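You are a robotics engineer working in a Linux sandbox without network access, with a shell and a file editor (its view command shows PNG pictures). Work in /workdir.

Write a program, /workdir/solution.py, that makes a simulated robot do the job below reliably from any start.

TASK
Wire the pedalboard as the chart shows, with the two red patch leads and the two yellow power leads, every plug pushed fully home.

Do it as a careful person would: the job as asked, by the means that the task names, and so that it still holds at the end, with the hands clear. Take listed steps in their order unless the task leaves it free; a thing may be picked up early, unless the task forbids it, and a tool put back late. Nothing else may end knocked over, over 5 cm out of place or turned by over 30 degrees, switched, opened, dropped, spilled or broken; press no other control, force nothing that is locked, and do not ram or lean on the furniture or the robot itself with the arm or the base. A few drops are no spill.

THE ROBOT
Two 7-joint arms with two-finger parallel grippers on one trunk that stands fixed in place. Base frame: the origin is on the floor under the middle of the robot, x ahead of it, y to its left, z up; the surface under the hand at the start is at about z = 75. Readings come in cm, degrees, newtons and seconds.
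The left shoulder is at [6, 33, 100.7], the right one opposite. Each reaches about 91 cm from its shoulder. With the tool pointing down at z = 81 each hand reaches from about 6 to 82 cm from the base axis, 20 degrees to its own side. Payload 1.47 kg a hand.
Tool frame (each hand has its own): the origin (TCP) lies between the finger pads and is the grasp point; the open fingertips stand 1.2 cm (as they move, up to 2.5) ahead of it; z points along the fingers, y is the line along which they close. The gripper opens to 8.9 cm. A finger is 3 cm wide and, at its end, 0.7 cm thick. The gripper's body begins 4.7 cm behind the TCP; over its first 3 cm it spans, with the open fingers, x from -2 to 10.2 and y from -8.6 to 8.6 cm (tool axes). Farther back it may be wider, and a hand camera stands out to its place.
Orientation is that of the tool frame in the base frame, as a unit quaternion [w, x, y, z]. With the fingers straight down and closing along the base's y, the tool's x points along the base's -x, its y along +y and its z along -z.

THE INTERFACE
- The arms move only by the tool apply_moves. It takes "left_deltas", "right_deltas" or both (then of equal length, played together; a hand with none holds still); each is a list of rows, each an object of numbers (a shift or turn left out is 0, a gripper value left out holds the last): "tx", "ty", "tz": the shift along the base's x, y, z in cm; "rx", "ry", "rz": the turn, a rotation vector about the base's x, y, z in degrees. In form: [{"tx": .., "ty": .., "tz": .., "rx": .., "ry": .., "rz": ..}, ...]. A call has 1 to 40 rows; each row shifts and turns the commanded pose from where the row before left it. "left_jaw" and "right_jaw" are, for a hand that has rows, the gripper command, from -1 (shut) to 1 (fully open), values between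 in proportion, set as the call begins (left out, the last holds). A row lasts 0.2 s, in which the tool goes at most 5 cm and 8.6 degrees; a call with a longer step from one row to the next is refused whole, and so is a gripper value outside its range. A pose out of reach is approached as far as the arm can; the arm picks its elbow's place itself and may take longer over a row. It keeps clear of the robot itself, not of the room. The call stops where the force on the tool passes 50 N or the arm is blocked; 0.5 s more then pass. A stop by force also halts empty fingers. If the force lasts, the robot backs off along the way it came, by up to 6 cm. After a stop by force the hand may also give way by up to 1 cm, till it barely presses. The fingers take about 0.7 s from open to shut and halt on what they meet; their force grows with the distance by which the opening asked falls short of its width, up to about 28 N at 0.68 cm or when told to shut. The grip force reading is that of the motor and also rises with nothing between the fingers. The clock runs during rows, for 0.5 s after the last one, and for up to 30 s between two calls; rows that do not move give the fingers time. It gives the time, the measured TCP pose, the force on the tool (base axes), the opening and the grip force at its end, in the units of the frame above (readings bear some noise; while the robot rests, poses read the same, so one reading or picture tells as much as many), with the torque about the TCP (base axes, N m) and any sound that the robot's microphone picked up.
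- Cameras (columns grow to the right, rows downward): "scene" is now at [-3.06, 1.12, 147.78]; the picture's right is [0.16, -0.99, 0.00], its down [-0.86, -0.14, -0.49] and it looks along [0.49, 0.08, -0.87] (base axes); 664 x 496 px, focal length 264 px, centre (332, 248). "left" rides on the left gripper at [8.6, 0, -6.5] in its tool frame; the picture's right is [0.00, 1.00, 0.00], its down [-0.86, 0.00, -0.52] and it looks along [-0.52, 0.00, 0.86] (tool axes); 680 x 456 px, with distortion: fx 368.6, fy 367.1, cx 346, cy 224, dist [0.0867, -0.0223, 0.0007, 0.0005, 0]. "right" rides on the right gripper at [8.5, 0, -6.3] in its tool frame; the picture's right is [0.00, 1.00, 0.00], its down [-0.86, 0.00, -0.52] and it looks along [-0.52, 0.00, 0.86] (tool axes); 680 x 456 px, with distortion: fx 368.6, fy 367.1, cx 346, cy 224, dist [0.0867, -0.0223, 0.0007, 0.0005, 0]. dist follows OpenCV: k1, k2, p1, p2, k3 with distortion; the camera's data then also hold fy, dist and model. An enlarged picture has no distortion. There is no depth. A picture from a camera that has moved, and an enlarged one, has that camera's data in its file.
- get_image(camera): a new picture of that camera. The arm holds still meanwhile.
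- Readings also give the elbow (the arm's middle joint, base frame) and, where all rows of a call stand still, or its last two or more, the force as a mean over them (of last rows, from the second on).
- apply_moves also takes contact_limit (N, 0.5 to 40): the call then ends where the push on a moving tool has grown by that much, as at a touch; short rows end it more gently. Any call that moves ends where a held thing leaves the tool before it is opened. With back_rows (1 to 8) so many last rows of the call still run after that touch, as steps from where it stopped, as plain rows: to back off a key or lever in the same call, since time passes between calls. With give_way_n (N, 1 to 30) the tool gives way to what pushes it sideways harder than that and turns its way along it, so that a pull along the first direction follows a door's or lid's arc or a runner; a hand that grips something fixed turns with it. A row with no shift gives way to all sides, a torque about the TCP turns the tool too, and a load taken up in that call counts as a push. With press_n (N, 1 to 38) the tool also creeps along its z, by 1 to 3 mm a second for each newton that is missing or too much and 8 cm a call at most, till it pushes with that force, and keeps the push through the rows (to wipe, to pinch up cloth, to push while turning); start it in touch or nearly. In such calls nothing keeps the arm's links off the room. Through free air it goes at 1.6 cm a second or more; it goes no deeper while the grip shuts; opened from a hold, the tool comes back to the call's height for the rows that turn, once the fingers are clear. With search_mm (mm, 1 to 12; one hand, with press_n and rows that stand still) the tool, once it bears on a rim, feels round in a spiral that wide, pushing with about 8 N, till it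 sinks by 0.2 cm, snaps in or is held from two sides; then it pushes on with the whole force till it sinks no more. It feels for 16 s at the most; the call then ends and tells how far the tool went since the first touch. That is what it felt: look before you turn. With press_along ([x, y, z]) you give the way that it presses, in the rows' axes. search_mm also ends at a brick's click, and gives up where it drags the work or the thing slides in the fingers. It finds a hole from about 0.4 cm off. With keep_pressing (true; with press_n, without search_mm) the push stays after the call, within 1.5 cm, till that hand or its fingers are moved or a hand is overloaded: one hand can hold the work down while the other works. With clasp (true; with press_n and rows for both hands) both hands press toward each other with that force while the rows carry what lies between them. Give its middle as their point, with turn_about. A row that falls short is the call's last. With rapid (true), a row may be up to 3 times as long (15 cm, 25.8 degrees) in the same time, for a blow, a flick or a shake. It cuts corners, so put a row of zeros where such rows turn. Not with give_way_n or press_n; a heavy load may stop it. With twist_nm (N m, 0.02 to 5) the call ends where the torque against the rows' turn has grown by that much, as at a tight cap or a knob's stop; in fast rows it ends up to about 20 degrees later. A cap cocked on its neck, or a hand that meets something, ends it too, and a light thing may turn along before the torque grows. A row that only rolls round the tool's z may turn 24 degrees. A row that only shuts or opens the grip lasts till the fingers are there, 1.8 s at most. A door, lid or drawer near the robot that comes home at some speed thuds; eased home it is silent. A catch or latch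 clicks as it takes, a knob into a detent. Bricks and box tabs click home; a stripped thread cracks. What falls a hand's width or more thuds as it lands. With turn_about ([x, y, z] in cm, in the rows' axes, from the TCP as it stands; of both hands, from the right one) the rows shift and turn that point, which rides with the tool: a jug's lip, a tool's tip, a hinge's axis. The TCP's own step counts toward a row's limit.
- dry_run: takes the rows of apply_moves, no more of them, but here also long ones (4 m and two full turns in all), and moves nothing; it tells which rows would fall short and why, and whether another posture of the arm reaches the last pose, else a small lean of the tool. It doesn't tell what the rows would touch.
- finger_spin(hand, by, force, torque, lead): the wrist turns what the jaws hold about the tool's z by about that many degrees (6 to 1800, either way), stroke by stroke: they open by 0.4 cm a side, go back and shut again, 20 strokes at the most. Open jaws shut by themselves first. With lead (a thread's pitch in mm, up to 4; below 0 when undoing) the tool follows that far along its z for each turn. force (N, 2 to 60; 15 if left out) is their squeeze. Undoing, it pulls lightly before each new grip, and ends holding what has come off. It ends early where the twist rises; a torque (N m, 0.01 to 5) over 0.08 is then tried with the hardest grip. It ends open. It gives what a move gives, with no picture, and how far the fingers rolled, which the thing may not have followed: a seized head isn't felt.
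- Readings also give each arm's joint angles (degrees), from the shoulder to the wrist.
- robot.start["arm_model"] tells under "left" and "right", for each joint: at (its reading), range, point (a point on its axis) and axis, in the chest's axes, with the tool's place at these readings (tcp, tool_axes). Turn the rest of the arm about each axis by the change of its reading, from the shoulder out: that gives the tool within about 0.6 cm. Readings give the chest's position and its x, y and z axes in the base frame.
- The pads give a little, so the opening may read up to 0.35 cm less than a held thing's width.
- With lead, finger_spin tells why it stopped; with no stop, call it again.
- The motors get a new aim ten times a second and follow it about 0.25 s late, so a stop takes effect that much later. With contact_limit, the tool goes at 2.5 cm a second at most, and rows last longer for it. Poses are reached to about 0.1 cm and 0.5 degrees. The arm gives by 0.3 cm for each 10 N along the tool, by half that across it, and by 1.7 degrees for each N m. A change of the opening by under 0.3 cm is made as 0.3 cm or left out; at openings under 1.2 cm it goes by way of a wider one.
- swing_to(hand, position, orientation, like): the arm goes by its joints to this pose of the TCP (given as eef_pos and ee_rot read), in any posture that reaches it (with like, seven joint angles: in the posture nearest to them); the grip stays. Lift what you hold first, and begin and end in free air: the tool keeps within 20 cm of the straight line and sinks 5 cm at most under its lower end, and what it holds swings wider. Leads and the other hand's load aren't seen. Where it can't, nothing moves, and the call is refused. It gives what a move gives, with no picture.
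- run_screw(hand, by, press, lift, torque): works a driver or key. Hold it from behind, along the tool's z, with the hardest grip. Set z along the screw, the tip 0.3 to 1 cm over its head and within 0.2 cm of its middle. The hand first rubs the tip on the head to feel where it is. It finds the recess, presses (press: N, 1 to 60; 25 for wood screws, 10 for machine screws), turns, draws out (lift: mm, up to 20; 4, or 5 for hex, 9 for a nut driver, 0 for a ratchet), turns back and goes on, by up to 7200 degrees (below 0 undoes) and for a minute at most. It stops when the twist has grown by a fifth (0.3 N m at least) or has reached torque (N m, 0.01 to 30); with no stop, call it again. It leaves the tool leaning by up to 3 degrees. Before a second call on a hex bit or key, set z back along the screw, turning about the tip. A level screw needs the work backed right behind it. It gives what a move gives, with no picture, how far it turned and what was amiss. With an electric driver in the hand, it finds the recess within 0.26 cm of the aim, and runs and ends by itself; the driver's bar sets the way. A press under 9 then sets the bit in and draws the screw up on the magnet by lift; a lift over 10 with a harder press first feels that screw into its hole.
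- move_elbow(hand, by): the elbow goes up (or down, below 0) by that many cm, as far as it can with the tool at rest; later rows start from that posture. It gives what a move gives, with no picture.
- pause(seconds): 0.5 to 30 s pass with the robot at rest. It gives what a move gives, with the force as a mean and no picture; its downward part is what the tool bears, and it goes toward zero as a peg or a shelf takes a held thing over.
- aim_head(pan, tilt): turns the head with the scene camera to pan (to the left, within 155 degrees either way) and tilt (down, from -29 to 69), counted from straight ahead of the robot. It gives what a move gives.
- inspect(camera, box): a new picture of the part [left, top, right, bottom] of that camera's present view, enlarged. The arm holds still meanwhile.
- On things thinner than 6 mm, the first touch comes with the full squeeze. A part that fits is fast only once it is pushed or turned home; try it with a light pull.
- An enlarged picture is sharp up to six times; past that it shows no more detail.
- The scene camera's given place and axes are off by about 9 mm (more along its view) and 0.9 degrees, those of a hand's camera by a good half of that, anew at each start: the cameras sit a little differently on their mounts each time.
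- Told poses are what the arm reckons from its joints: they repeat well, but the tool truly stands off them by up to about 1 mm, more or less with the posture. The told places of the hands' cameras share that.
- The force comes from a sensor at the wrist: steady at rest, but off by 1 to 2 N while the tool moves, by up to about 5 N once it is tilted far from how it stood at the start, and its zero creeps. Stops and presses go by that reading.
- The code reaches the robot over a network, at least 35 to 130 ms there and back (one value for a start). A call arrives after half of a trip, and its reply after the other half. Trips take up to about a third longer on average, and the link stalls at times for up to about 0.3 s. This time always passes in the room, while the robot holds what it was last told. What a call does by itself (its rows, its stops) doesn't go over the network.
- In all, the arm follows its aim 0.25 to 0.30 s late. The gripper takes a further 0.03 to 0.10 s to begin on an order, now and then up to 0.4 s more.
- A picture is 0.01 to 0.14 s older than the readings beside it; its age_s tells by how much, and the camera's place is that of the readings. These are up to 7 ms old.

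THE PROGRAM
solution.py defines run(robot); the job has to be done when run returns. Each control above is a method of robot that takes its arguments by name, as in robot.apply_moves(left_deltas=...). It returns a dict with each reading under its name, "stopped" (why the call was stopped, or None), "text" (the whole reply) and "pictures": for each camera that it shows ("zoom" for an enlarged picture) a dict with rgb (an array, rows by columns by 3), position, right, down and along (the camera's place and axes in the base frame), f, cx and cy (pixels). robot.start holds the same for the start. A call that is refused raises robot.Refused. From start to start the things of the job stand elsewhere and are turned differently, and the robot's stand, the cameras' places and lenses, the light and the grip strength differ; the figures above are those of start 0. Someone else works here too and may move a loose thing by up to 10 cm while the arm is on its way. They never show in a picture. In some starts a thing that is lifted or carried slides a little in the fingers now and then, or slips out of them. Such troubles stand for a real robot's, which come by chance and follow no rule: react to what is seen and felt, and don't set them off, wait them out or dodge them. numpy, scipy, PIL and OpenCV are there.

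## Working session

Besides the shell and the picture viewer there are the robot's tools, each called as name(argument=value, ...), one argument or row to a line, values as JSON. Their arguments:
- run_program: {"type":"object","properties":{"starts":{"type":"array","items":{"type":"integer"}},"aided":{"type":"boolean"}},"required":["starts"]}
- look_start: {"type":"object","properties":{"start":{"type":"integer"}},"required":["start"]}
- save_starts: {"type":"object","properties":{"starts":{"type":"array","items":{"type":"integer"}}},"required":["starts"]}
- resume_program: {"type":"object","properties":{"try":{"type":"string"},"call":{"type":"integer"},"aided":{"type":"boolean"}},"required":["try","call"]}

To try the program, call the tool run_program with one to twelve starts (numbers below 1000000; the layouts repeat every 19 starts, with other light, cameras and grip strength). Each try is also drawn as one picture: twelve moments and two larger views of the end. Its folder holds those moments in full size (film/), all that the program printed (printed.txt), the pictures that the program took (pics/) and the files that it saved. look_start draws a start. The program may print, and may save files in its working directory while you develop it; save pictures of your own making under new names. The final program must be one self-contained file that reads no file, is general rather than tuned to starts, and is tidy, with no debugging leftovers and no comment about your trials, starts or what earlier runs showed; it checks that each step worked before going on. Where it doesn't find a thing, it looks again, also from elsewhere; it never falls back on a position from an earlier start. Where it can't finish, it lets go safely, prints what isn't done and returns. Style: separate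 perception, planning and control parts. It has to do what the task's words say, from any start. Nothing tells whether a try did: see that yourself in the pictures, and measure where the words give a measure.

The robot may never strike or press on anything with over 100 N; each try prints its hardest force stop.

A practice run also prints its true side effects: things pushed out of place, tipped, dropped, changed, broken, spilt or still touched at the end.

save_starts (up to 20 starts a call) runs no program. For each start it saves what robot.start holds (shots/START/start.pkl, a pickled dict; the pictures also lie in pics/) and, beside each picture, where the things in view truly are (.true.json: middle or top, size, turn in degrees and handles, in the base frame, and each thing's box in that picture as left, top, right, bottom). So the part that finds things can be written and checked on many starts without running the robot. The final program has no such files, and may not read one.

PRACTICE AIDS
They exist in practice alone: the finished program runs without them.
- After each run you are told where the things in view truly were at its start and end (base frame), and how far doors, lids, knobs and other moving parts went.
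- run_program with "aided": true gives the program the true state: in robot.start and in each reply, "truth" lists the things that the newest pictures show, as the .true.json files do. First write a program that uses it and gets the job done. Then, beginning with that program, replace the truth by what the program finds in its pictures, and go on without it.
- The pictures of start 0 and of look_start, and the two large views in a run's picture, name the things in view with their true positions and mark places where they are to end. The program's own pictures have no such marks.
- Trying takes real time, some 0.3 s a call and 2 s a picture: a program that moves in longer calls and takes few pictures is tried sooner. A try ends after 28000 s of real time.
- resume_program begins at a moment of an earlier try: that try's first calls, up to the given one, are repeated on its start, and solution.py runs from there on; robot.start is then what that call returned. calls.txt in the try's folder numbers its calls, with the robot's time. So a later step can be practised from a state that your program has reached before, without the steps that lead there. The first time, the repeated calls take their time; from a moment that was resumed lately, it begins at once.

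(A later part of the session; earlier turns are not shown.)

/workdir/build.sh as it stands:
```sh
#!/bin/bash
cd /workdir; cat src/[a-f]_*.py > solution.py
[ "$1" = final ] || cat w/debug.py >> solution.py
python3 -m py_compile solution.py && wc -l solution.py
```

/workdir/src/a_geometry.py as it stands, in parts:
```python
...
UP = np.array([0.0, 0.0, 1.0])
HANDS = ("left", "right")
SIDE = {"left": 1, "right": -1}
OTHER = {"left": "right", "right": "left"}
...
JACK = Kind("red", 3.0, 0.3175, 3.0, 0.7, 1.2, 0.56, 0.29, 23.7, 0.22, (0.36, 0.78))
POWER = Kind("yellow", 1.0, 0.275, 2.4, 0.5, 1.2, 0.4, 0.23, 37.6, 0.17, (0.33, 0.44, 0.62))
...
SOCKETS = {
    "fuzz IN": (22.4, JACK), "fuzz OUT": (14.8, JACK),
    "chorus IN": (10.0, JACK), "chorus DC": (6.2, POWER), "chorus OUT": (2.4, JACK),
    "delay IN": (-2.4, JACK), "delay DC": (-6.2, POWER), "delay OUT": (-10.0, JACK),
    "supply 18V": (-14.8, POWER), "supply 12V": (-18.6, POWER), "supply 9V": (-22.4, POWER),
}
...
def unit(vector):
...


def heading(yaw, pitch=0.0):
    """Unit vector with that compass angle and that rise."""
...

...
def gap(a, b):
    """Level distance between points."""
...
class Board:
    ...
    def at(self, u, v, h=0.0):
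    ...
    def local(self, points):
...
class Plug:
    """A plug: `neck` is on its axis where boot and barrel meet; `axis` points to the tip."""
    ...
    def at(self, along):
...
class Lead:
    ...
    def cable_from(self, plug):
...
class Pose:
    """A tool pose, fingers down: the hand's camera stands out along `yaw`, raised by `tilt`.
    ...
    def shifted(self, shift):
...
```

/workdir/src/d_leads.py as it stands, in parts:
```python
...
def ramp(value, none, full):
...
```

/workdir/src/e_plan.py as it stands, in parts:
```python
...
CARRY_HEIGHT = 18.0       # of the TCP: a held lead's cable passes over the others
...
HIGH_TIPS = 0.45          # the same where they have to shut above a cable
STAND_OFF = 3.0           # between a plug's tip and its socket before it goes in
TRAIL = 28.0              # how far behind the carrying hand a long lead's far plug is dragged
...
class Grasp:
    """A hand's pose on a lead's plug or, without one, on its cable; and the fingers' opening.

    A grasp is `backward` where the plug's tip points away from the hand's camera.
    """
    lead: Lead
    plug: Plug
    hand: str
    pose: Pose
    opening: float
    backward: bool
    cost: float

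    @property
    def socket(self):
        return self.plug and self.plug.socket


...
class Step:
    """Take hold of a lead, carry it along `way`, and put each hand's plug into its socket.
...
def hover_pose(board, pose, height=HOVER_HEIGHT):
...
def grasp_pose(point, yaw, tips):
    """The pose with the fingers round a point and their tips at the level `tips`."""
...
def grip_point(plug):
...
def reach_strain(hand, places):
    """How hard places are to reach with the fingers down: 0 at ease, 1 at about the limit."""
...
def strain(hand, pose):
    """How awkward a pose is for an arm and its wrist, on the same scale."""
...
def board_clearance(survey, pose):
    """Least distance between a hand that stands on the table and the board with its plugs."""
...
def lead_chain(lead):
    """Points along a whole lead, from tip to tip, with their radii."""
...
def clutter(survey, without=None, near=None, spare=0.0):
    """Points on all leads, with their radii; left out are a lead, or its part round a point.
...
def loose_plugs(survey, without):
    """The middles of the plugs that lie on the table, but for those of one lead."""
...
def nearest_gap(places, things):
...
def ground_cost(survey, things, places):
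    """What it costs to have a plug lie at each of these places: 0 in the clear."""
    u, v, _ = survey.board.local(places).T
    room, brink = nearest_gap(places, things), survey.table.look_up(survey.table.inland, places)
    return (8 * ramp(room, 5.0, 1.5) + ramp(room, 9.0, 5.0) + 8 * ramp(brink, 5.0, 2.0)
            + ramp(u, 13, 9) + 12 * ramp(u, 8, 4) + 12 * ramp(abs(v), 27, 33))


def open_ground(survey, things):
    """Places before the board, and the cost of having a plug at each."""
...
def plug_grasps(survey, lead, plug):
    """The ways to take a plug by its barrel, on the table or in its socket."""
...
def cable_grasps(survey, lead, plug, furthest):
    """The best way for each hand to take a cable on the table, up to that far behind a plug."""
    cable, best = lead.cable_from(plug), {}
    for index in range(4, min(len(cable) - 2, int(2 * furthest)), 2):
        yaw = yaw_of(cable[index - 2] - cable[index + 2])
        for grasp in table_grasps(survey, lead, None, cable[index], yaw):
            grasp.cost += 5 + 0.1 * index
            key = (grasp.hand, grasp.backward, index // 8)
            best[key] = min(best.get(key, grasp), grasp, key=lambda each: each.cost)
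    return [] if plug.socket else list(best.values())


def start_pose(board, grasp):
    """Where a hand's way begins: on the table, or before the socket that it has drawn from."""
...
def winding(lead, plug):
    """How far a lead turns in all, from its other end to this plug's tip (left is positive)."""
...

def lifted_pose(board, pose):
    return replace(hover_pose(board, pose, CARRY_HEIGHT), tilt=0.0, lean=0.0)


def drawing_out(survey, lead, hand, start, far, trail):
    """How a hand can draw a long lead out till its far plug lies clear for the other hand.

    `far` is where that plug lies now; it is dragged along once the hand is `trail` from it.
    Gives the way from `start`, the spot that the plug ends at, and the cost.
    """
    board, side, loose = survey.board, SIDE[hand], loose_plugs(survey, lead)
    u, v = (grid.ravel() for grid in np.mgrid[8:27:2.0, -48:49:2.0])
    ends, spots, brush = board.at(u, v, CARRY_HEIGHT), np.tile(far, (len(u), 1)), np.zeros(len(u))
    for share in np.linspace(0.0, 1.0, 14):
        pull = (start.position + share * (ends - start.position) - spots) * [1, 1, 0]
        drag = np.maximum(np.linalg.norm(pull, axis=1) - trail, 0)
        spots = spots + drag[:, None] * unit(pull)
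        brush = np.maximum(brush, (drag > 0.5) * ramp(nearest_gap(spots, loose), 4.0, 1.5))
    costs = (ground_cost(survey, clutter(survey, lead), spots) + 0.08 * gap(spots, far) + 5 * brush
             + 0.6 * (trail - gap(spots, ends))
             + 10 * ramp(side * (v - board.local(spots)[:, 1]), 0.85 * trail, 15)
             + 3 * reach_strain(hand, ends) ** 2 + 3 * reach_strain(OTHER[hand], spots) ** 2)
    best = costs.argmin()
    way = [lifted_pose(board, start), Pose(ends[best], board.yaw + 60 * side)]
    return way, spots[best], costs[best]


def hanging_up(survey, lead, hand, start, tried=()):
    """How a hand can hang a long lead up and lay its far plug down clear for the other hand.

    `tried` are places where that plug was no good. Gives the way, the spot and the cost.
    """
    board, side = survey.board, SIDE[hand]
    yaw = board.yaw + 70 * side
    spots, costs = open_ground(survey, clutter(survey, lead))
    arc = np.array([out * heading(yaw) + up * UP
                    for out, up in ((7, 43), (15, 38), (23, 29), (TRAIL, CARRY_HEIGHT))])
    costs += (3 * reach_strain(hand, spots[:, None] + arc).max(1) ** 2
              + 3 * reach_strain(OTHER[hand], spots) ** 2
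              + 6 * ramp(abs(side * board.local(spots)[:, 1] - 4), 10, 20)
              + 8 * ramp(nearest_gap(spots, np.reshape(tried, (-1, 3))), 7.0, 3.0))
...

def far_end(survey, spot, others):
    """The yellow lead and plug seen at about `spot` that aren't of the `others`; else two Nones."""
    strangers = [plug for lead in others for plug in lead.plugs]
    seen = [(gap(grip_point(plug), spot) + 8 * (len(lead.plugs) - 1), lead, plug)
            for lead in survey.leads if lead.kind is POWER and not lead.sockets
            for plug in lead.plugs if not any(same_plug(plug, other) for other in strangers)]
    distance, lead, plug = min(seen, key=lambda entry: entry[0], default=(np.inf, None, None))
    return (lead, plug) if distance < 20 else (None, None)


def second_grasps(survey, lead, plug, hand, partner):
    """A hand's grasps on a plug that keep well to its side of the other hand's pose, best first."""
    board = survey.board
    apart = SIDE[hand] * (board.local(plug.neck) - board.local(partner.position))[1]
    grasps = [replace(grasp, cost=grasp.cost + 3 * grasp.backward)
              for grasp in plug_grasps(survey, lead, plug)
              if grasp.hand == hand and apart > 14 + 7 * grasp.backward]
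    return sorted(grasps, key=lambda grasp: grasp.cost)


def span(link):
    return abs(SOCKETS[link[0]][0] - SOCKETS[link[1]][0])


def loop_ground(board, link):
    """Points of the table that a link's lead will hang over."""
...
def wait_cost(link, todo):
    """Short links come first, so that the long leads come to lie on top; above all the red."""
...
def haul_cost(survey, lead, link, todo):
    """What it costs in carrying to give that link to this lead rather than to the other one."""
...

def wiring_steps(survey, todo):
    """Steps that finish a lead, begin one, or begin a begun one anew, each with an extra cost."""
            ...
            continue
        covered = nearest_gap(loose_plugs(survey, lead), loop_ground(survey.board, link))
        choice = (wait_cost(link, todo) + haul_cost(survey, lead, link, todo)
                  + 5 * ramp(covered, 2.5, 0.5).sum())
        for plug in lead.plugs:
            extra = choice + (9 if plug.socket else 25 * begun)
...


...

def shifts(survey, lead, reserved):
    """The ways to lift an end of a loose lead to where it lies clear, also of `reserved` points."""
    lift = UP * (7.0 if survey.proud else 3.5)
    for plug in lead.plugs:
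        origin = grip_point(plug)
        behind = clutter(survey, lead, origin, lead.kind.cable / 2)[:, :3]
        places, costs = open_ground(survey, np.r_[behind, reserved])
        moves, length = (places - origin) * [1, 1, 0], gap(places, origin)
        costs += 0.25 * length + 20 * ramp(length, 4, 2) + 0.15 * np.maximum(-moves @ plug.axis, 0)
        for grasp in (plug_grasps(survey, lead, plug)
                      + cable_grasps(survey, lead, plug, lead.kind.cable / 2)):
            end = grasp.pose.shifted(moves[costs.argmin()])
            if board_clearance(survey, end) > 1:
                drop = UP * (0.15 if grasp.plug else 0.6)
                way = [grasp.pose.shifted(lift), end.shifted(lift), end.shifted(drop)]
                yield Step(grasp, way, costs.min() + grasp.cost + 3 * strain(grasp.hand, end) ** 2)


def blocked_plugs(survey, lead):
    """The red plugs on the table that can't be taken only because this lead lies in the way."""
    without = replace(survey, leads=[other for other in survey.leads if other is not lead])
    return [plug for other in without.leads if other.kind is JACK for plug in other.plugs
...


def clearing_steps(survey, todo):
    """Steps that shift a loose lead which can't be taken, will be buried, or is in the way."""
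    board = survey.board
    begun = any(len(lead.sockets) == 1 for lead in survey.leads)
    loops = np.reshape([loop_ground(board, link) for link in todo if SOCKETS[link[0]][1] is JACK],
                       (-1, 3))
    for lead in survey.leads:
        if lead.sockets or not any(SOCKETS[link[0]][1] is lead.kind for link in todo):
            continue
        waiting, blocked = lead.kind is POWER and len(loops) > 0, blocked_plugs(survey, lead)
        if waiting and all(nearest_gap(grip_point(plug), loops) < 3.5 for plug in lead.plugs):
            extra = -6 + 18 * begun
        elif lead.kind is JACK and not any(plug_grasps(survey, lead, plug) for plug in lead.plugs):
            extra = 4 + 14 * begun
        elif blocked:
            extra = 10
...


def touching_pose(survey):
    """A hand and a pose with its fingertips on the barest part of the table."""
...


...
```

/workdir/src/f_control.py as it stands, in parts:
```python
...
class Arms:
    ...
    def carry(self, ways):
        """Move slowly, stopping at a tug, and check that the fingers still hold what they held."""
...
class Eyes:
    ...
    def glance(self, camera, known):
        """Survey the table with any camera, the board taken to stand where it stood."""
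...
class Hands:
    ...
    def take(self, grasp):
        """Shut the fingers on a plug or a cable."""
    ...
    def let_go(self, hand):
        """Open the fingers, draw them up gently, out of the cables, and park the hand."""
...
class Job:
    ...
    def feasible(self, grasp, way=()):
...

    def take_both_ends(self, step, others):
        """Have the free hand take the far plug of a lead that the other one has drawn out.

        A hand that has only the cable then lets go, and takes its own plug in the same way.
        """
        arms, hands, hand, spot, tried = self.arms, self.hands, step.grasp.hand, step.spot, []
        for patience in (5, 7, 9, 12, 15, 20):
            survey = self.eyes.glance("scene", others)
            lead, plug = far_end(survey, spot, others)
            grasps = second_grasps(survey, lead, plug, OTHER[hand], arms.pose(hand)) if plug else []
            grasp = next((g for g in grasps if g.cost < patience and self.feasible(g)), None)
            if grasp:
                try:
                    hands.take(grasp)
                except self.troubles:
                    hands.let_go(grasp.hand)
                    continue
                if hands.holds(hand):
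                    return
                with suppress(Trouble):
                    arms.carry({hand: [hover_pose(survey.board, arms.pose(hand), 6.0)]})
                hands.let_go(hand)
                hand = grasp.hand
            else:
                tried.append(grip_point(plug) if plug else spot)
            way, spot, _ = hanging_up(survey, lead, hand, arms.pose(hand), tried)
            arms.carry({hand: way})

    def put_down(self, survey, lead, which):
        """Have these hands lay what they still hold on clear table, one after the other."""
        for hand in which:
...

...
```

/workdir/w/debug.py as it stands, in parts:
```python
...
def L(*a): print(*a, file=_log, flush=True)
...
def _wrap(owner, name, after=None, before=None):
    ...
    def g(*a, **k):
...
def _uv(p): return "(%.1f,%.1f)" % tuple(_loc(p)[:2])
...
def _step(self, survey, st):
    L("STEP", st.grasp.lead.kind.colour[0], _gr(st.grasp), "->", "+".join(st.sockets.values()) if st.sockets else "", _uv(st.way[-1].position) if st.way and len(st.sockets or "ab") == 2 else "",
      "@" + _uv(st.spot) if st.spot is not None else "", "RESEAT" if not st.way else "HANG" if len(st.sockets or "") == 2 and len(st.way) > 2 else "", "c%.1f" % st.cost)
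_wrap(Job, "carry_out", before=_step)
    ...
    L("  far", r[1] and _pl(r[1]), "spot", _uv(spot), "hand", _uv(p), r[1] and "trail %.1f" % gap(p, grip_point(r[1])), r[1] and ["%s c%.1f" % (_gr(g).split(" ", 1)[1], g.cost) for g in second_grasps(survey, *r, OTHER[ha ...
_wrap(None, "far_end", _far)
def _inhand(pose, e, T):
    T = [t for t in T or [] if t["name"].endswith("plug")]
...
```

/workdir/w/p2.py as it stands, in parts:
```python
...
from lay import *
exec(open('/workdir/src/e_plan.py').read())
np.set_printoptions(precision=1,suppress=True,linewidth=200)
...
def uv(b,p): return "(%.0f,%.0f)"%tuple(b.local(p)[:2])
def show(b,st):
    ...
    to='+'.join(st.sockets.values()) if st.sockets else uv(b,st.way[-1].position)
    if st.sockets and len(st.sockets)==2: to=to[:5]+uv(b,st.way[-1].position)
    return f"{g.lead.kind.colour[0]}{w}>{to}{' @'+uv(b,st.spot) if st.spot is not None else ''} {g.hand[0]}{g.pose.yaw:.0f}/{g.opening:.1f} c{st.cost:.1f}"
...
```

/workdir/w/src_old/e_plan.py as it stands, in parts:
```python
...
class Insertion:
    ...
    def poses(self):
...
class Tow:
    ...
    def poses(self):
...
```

View /workdir/w/t.png

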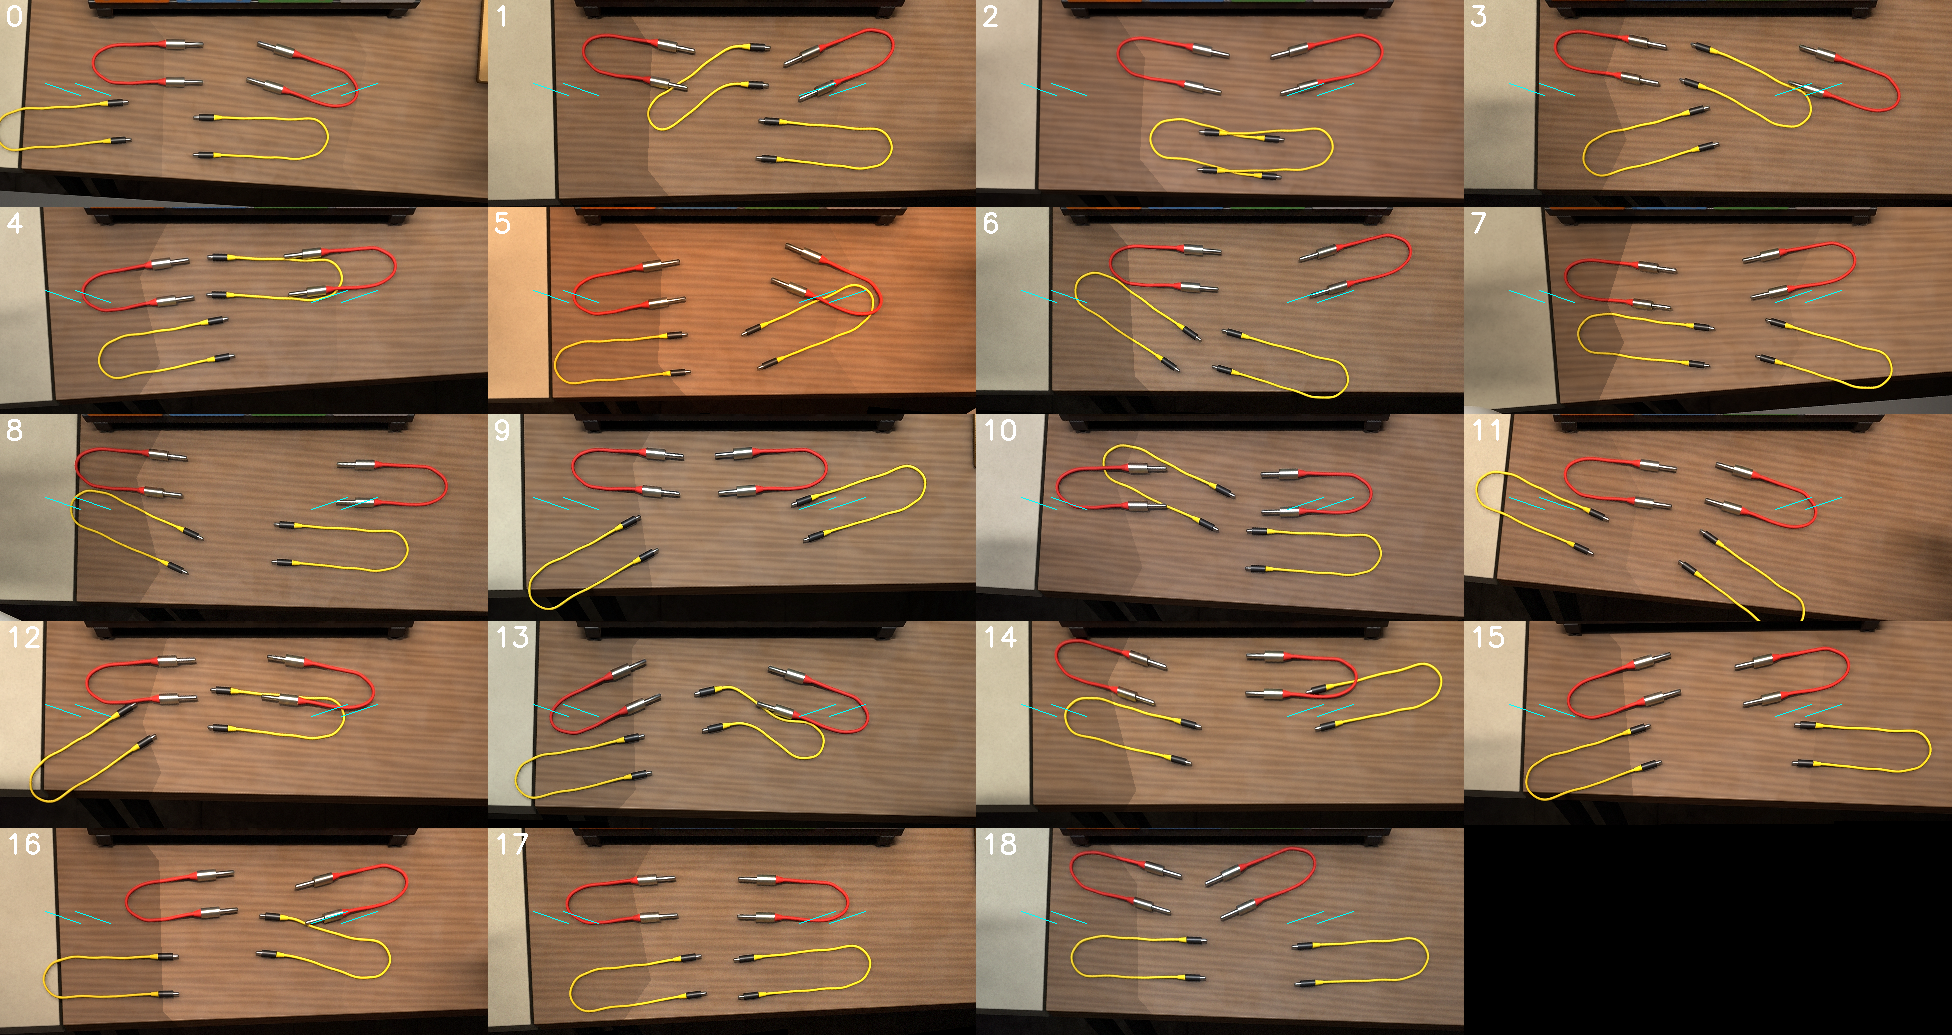

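View /workdir/runs/021_start143/pics/069_left.png

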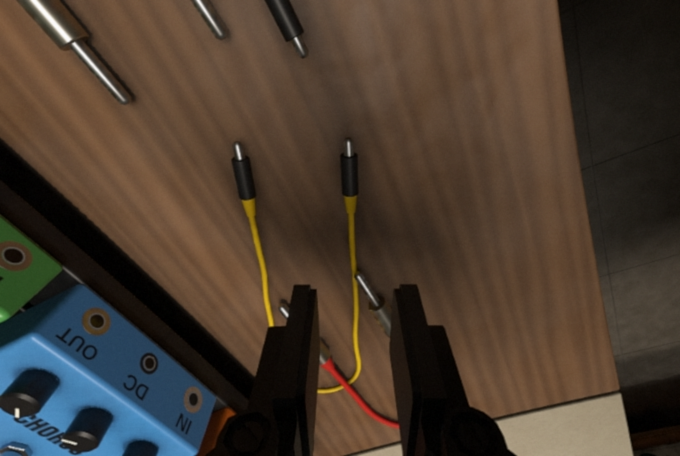

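```bash
cd /workdir && cp -r src w/src_021 && python3 - <<'EOF'
p='src/e_plan.py'; s=open(p).read()
def rep(a,b):
    global s
    assert s.count(a)==1,(s.count(a),a)
    s=s.replace(a,b)
rep("STAND_OFF = 3.0 ","STAND_OFF = 1.5 ")
rep('''    A grasp is `backward` where the plug's tip points away from the hand's camera.
''','''    A grasp is `backward` where the plug's tip points away from the hand's camera. One on the
    cable lies `behind` by so much more than one on the plug.
''')
rep('''    cost: float

    @property
    def socket''','''    cost: float
    behind: float = 0.0

    @property
    def socket''')
rep('''12 * ramp(abs(v), 27, 33))''','''12 * ramp(abs(v), 22, 30))''')
rep('''            grasp.cost += 5 + 0.1 * index
''','''            grasp.cost += 2 + 0.2 * index
            grasp.behind = gap(cable[index], grip_point(plug))
''')
old=s[s.index("def lifted_pose("):s.index("def far_end(")]
new='''def lifted_pose(board, pose):
    return replace(hover_pose(board, pose, CARRY_HEIGHT), tilt=0.0, lean=0.0)


def way_out(survey, grasp):
    """How a hand first gets its lead out from under wired ones, low over the table; and a cost."""
    board, start, chain = survey.board, start_pose(survey.board, grasp), lead_chain(grasp.lead)
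    loops = [other.cable for other in survey.leads if other.sockets and other is not grasp.lead]
    above = [loop for loop in loops if nearest_gap(chain, loop).min() < 0.6]
    if grasp.socket or not above:
        return [start], 0.0
    length = max(board.local(np.concatenate(above))[:, 0].max() + 4 - board.local(start.position)[0], 0)
    way = [start.shifted(2.5 * UP - out * board.inward) for out in (0, length)]
    if nearest_gap(np.linspace(way[0].position, way[1].position), np.concatenate(loops)).min() < 1.2:
        return [start], 14.0
    return way, 2.0


def drawing_out(survey, lead, grasp, start, far, tried=()):
    """How a hand can draw a long lead out till its plug `far` lies clear for the other hand.

    That plug is dragged along once the cable is taut; `tried` are places where it was no good.
    Gives the way from `start`, the spot that the plug ends at, and the cost.
    """
    board, hand, side, trail = survey.board, grasp.hand, SIDE[grasp.hand], TRAIL - grasp.behind
    out, u, v = (grid.ravel() for grid in np.mgrid[0:19:6.0, 8:27:2.0, 0:49:2.0])
    top, loose = lifted_pose(board, start), loose_plugs(survey, lead)
    bends, ends = top.position - out[:, None] * board.inward, board.at(u, side * v, CARRY_HEIGHT)
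    spots, mishap = np.tile(grip_point(far), (len(u), 1)), np.zeros(len(u))
    for places in np.r_[np.linspace(top.position, bends, 5), np.linspace(bends, ends, 14)]:
        pull = (places - spots) * [1, 1, 0]
        drag = np.maximum(np.linalg.norm(pull, axis=1) - trail, 0)
        spots = spots + drag[:, None] * unit(pull)
        mishap = np.maximum(mishap, (drag > 0.5) * ramp(nearest_gap(spots, loose), 4.0, 1.5))
    costs = (ground_cost(survey, clutter(survey, lead), spots) + 5 * mishap
             + 0.08 * gap(spots, far.neck) + 0.12 * out + 0.6 * (trail - gap(spots, ends))
             + 8 * ramp(unit((ends - far.neck) * [1, 1, 0]) @ far.axis, 0.0, 0.8)
             + 10 * ramp(v - side * board.local(spots)[:, 1], 0.85 * trail, 15)
             + 8 * ramp(nearest_gap(spots, np.reshape(tried, (-1, 3))), 6.0, 2.0)
             + 3 * (reach_strain(hand, bends) ** 2 + reach_strain(hand, ends) ** 2
                    + reach_strain(OTHER[hand], spots) ** 2))
    best, yaw = costs.argmin(), board.yaw + side * (-35 if grasp.backward else 60)
    bend = Pose(bends[best], top.yaw + (yaw - top.yaw) * out[best] / 36)
    return [top, bend, Pose(ends[best], yaw)], spots[best], costs[best]


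def other_end(lead, plug):
    """A lead's other plug or, where that isn't seen, one at the end of the cable that is."""
    last = lead.cable_from(plug)[-4:]
    unseen = Plug(lead.kind, last[-1], unit(last[-1] - last[0]))
    return next((other for other in lead.plugs if other is not plug), unseen)


def two_handed(survey, lead, plug, link):
    """The ways to begin a long lead at this plug's end, for both hands to wire it together.

    It only comes out straight where the hand's turn opens its bend.
    """
    sockets = dict(zip(HANDS, sorted(link, key=lambda name: -SOCKETS[name][0])))
    for grasp in plug_grasps(survey, lead, plug) + cable_grasps(survey, lead, plug, 7.5):
        first, effort = way_out(survey, grasp)
        way, spot, cost = drawing_out(survey, lead, grasp, first[-1], other_end(lead, plug))
        bend = abs(winding(lead, plug) + way[-1].yaw - grasp.pose.yaw)
        cost += grasp.cost + effort + 4 * makeshift(grasp) + 14 * ramp(bend, 90, 220)
        yield Step(grasp, first + way, cost, sockets, spot)


def makeshift(grasp):
    """Whether a first grasp on a long lead has to be changed before its plug can go in."""
    return grasp.backward or not grasp.plug


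def laying_over(survey, lead, grasp, poses):
    """How the hands at these poses lay the end that `grasp` holds down, to be taken anew.

    Gives each hand's way, and the spot that the plug ends at.
    """
    board, hand, things = survey.board, grasp.hand, clutter(survey, lead)
    along = heading(board.yaw + 90 * SIDE[hand])
    spots, costs = open_ground(survey, things)
    holds, ends = spots - grasp.behind * along, spots - TRAIL * along + CARRY_HEIGHT * UP
    costs += (ground_cost(survey, things, holds) + 0.5 * ground_cost(survey, things, holds - 6 * along)
              + 3 * (reach_strain(hand, spots) ** 2 + reach_strain(OTHER[hand], ends) ** 2))
    best, yaw = costs.argmin(), board.yaw + SIDE[hand] * (-90 if grasp.backward else 90)
    down = grasp_pose(holds[best], yaw, board.table + 0.4)
    lifted = lifted_pose(board, poses[OTHER[hand]])
    aside = replace(lifted, position=ends[best])
    return ({hand: [poses[hand], lifted_pose(board, down), down], OTHER[hand]: [lifted, aside, aside]},
            spots[best])


'''
rep(old,new)
old=s[s.index("def second_grasps("):s.index("def span(")]
new='''def second_grasps(survey, lead, plug, hand, partner):
    """A hand's grasps on a plug that keep well to its side of the other hand's pose, best first."""
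    def extent(pose):
        ends = pose.position + np.outer((0, 7), heading(pose.yaw))
        return SIDE[hand] * survey.board.local(ends)[:, 1]

    grasps = [replace(grasp, cost=grasp.cost + 4 * grasp.backward)
              for grasp in plug_grasps(survey, lead, plug)
              if grasp.hand == hand and extent(grasp.pose).min() - extent(partner).max() > 13]
    return sorted(grasps, key=lambda grasp: grasp.cost)


'''
rep(old,new)
rep('''        covered = nearest_gap(loose_plugs(survey, lead), loop_ground(survey.board, link))
        choice = (wait_cost(link, todo) + haul_cost(survey, lead, link, todo)
                  + 5 * ramp(covered, 2.5, 0.5).sum())
''','''        choice = (wait_cost(link, todo) + haul_cost(survey, lead, link, todo)
                  + burial_cost(survey, lead, link))
''')
rep('''def wiring_steps(''','''def burial_cost(survey, lead, link):
    """What it costs that this link's lead will hang over loose leads of its own kind."""
    ground = loop_ground(survey.board, link)
    return sum(12 * ramp(nearest_gap(lead_chain(other), ground), 1.5, 0.5).mean() ** 0.5
               for other in survey.leads
               if other is not lead and other.kind is lead.kind and not other.sockets)


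def wiring_steps(''')
old=s[s.index("def shifts("):s.index("def blocked_plugs(")]
new='''def shifts(survey, lead, reserved):
    """The ways to lift an end of a loose lead to where it lies clear, also of `reserved` points."""
    lift = UP * (7.0 if survey.proud else 3.5)
    for plug in lead.plugs:
        origin = grip_point(plug)
        behind = clutter(survey, lead, origin, lead.kind.cable / 2)[:, :3]
        places, costs = open_ground(survey, np.r_[behind, reserved])
        moves, length = (places - origin) * [1, 1, 0], gap(places, origin)
        costs += 0.25 * length + 20 * ramp(length, 4, 2) + 0.15 * np.maximum(-moves @ plug.axis, 0)
        for grasp in (plug_grasps(survey, lead, plug)
                      + cable_grasps(survey, lead, plug, lead.kind.cable / 2)):
            end = grasp.pose.shifted(moves[costs.argmin()])
            if board_clearance(survey, end) > 1:
                first, effort = way_out(survey, grasp)
                way = [first[-1].shifted(lift), end.shifted(lift),
                       end.shifted(UP * (0.15 if grasp.plug else 0.6))]
                yield Step(grasp, first + way,
                           costs.min() + grasp.cost + effort + 3 * strain(grasp.hand, end) ** 2)


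'''
rep(old,new)
old=s[s.index("def clearing_steps("):s.index("def touching_pose(")]
new='''def clearing_steps(survey, todo):
    """Steps that shift a loose lead which can't be taken or is in the way."""
    begun = any(len(lead.sockets) == 1 for lead in survey.leads)
    for lead in survey.leads:
        if lead.sockets or not any(SOCKETS[link[0]][1] is lead.kind for link in todo):
            continue
        blocked = [grip_point(plug) for plug in blocked_plugs(survey, lead)]
        if lead.kind is JACK and not any(plug_grasps(survey, lead, plug) for plug in lead.plugs):
            extra = 4 + 14 * begun
        else:
            extra = 10 if blocked else 22 + 14 * begun
        yield from ((step, extra) for step in shifts(survey, lead, np.reshape(blocked, (-1, 3))))


'''
rep(old,new)
open(p,'w').write(s)

p='src/f_control.py'; s=open(p).read()
old=s[s.index("    def take_both_ends("):s.index("    def put_down(")]
new='''    def take_both_ends(self, step, others):
        """Have the free hand take the far plug of a lead that the other one has drawn out.

        A hand with a makeshift grasp then lays its end down, and takes it in the same way.
        """
        arms, hands, first, spot, tried = self.arms, self.hands, step.grasp, step.spot, []
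        for patience in (5, 7, 9, 12, 15, 20):
            survey, pose = self.eyes.glance("scene", others), arms.pose(first.hand)
            lead, plug = far_end(survey, spot, others)
            grasps = second_grasps(survey, lead, plug, OTHER[first.hand], pose) if plug else []
            second = next((g for g in grasps if g.cost < patience and self.feasible(g)), None)
            if not second:
                far = plug or Plug(POWER, spot, unit(spot - pose.position))
                tried.append(far.neck)
                way, spot, _ = drawing_out(survey, lead, first, pose, far, tried)
                arms.carry({first.hand: way})
                continue
            try:
                hands.take(second)
            except self.troubles:
                hands.let_go(second.hand)
                continue
            if first is not step.grasp or not makeshift(first):
                return
            ways, spot = laying_over(survey, lead, first, {hand: arms.pose(hand) for hand in HANDS})
            arms.carry(ways)
            hands.let_go(first.hand)
            first, tried = second, []

'''
rep(old,new)
open(p,'w').write(s)
p='w/debug.py'; s=open(p).read()
rep('''"RESEAT" if not st.way else "HANG" if len(st.sockets or "") == 2 and len(st.way) > 2 else ""''','''"RESEAT" if not st.way else "via " + _uv(st.way[-2].position) + ("LOW" if len(st.way) > 4 else "") if len(st.sockets or "") == 2 else ""''')
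rep('''_wrap(None, "far_end", _far)''','''_wrap(None, "far_end", _far)
_wrap(None, "laying_over", lambda r, *a: L("  LAYOVER", _uv(r[1])))''')
open(p,'w').write(s)
p='w/p2.py'; s=open(p).read()
rep("to=to[:5]+uv(b,st.way[-1].position)","to=to[:5]+('L' if len(st.way)>4 else '')+uv(b,st.way[-2].position)+uv(b,st.way[-1].position)")
open(p,'w').write(s)
EOF
./build.sh; python3 w/p2.py 1 3 4 10 12 13 16 runs/020_start115/sv0[68].pkl runs/020_start116/sv0[58].pkl runs/020_start124/sv13.pkl runs/021_start143/sv{13,17,18}.pkl runs/021_start135/sv{06,12,20}.pkl runs/021_start134/sv{08,10}.pkl runs/021_start149/sv{07,09}.pkl
```

```text
2053 solution.py
1 1.5 1.3 r(10,-15,116)>chorus OUT @(12,-17) r115/2.8 c1.2 | r(10,14,-101)^>chorus IN @(12,29) l-102/2.8 c2.5 | r(10,-15,116)>delay IN @(12,-21) r115/2.8 c3.4
3 1.5 1.4 r(9,15,-103)>chorus IN @(12,29) l-102/2.8 c0.4 | r(9,15,-103)>fuzz OUT @(12,34) l-102/2.8 c2.7 | r(12,-17,72)^>chorus OUT @(12,-17) l73/2.8 c8.1
4 1.6 1.2 r(12,15,-83)>chorus IN @(12,29) l-87/2.8 c0.5 | r(12,15,-83)>fuzz OUT @(12,34) l-87/2.8 c2.9 | r(10,-12,96)^>delay IN @(12,-21) r93/2.8 c6.3
10 1.5 1.3 r(12,16,-93)^>chorus IN @(12,29) l-90/2.8 c2.5 | r(12,16,-93)^>fuzz OUT @(12,34) l-90/2.8 c4.9 | r(13,-12,93)>chorus OUT @(12,-17) r97/2.5 c5.6
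12 1.7 1.2 r(10,15,-89)>fuzz OUT @(12,34) l-88/2.8 c3.7 | r(10,-8,84)^>chorus OUT @(12,-17) r86/2.8 c8.0 | r(10,-8,84)^>delay IN @(12,-21) r86/2.8 c11.0
13 1.7 1.5 r(11,18,-68)>chorus IN @(12,29) l-66/2.8 c1.7 | r(11,18,-68)>fuzz OUT @(12,34) l-66/2.8 c3.4 | r(12,-9,72)^>delay IN @(12,-21) r74/2.8 c5.8
16 1.5 1.5 r(11,8,-86)>chorus IN @(12,29) l-89/2.8 c0.5 | r(11,8,-86)>fuzz OUT @(12,34) l-89/2.8 c3.1 | r(11,8,-86)>delay IN @(12,17) l-89/2.8 c10.5
20_start115/sv06.pkl 1.5 1.2 y(26,6,167)>choru(26,6)(22,34) @(20,6) l-194/2.4 c5.6 | ycable(19,-11)>delay(19,-11)(20,-32) @(21,-9) r91/1.6 c8.6 | ycable(19,-13)>delay(19,-13)(20,-30) @(21,-9) r96/1.9 c8.6
20_start115/sv08.pkl 1.5 0.4 ycable(19,-11)>delay(19,-11)(18,-30) @(21,-7) r93/1.9 c7.7 | ycable(19,-12)>delay(19,-12)(14,-28) @(21,-7) r93/1.9 c8.1 | ycable(22,-11)>delay(22,-11)(20,-32) @(19,-9) r-106/1.9 c9.1
20_start116/sv05.pkl 1.5 0.6 y(18,1,88)^>delay(18,2)(16,-46) @(20,-18) r89/2.4 c9.6 | y(19,-6,-96)^>choru(19,-7)(10,36) @(19,10) l-95/2.4 c10.9 | y(18,1,88)^>choru(18,2)(16,-46) @(20,-18) r89/2.4 c13.3
20_start116/sv08.pkl 1.4 0.4 y(17,4,72)>choruL(23,5)(18,-48) @(17,-20) r-106/2.4 c10.3 | ycable(19,0)>choruL(23,0)(16,-44) @(16,-21) r-106/1.9 c14.1 | ycable(19,-0)>choruL(23,-0)(16,-44) @(16,-22) r-106/1.9 c14.5
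20_start124/sv13.pkl 1.5 0.4 ycable(11,5)>choruL(17,5)(16,30) @(13,7) l-78/1.6 c13.3 | ycable(11,8)>choruL(17,8)(20,26) @(14,7) l-89/1.9 c13.4 | ycable(13,4)>choruL(17,4)(22,30) @(13,7) l117/1.6 c16.0
21_start143/sv13.pkl 1.6 0.9 y(16,-6,89)>delay(16,-6)(20,-34) @(22,-6) r93/2.4 c0.0 | y(22,-6,87)>delay(22,-6)(22,-38) @(17,-11) r-88/2.4 c4.7 | ycable(16,-11)>delay(16,-11)(14,-28) @(21,-6) r88/1.9 c7.6
21_start143/sv17.pkl 1.6 0.1 ycable(9,19)>(23,12) l-122/1.9 c39.4 | ycable(9,18)>(23,12) l-106/1.9 c42.0 | ycable(6,20)>(22,15) l-197/1.9 c44.8
21_start143/sv18.pkl 1.7 0.4 y(24,15,112)>choru(42,15)(26,-30) @(19,-3) r116/2.4 c16.4 | y(24,15,112)>choru(24,15)(26,44) @(19,17) l116/2.4 c21.6 | ycable(22,11)>choru(40,11)(26,-22) @(19,0) r109/1.9 c22.4
21_start135/sv06.pkl 1.7 0.7 y(18,1,88)^>delay(18,2)(16,-46) @(20,-18) r90/2.4 c10.0 | y(19,-6,-99)^>choru(19,-7)(10,36) @(19,10) l-98/2.4 c10.4 | y(24,1,87)^>delay(24,2)(8,-42) @(15,-15) r-91/2.4 c13.5
21_start135/sv12.pkl 1.5 1.2 y(17,6,57)>delay(17,6)(12,-40) @(13,-12) r-121/2.4 c7.7 | ycable(16,-3)>delay(16,-3)(12,-14) @(17,6) r71/1.9 c9.5 | ycable(19,2)>delay(19,2)(12,-36) @(13,-13) r-118/1.9 c11.2
21_start135/sv20.pkl 1.6 0.3 y(16,19,52)>choruL(17,20)(24,-48) @(18,-21) r54/2.4 c16.0 | y(16,19,52)>choruL(17,20)(12,48) @(11,20) l54/2.4 c18.7 | ycable(18,17)>choruL(18,17)(20,-46) @(17,-22) r56/1.9 c23.8
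21_start134/sv08.pkl 1.6 1.6 y(17,-6,89)>delay(16,-6)(22,-40) @(22,-12) r88/2.4 c0.6 | y(22,-6,90)>delay(22,-5)(16,-38) @(16,-10) r-91/2.4 c5.5 | y(17,-6,89)>choru(16,-6)(22,-40) @(22,-12) r88/2.4 c5.8
21_start134/sv10.pkl 1.6 0.5 ycable(21,4)>choru(21,4)(24,24) @(23,1) l-72/1.9 c7.9 | ycable(21,5)>choru(21,5)(26,22) @(23,-0) l-65/1.9 c8.4 | y(20,0,-97)>choru(20,-0)(18,28) @(22,0) l-99/1.8 c9.4
21_start149/sv07.pkl 1.6 1.4 y(18,15,-100)>choru(19,14)(10,40) @(23,15) l-103/2.4 c6.0 | ycable(19,-7)>delay(19,-7)(18,-28) @(22,-4) r98/1.6 c8.2 | ycable(19,-9)>delay(19,-9)(18,-26) @(22,-4) r97/1.9 c8.4
21_start149/sv09.pkl 1.6 0.4 ycable(19,-7)>delay(19,-7)(18,-28) @(22,-4) r98/1.6 c8.5 | ycable(18,-11)>delay(18,-11)(18,-24) @(22,-4) r99/1.9 c9.0 | ycable(21,-7)>delay(21,-7)(18,-30) @(20,-6) r-89/1.6 c9.6
```

```bash
cd /workdir && python3 - <<'EOF'
p='src/e_plan.py'; s=open(p).read()
a='''    length = max(board.local(np.concatenate(above))[:, 0].max() + 4 - board.local(start.position)[0], 0)
    way = [start.shifted(2.5 * UP - out * board.inward) for out in (0, length)]
'''
b='''    length = 7.0 + np.max((start.position - np.concatenate(above)) @ board.inward, initial=-7.0)
    way = [start.shifted(2.5 * UP - out * board.inward) for out in (0, length)]
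'''
assert a in s
open(p,'w').write(s.replace(a,b))
EOF
./build.sh; python3 w/p2.py runs/020_start124/sv13.pkl
```

```text
2053 solution.py
20_start124/sv13.pkl 1.7 0.4 ycable(11,5)>choruL(20,5)(16,30) @(13,7) l-78/1.6 c13.3 | ycable(11,8)>choruL(20,8)(20,26) @(14,7) l-89/1.9 c13.4 | ycable(15,9)>choruL(20,9)(18,26) @(13,7) l111/1.9 c15.9
```

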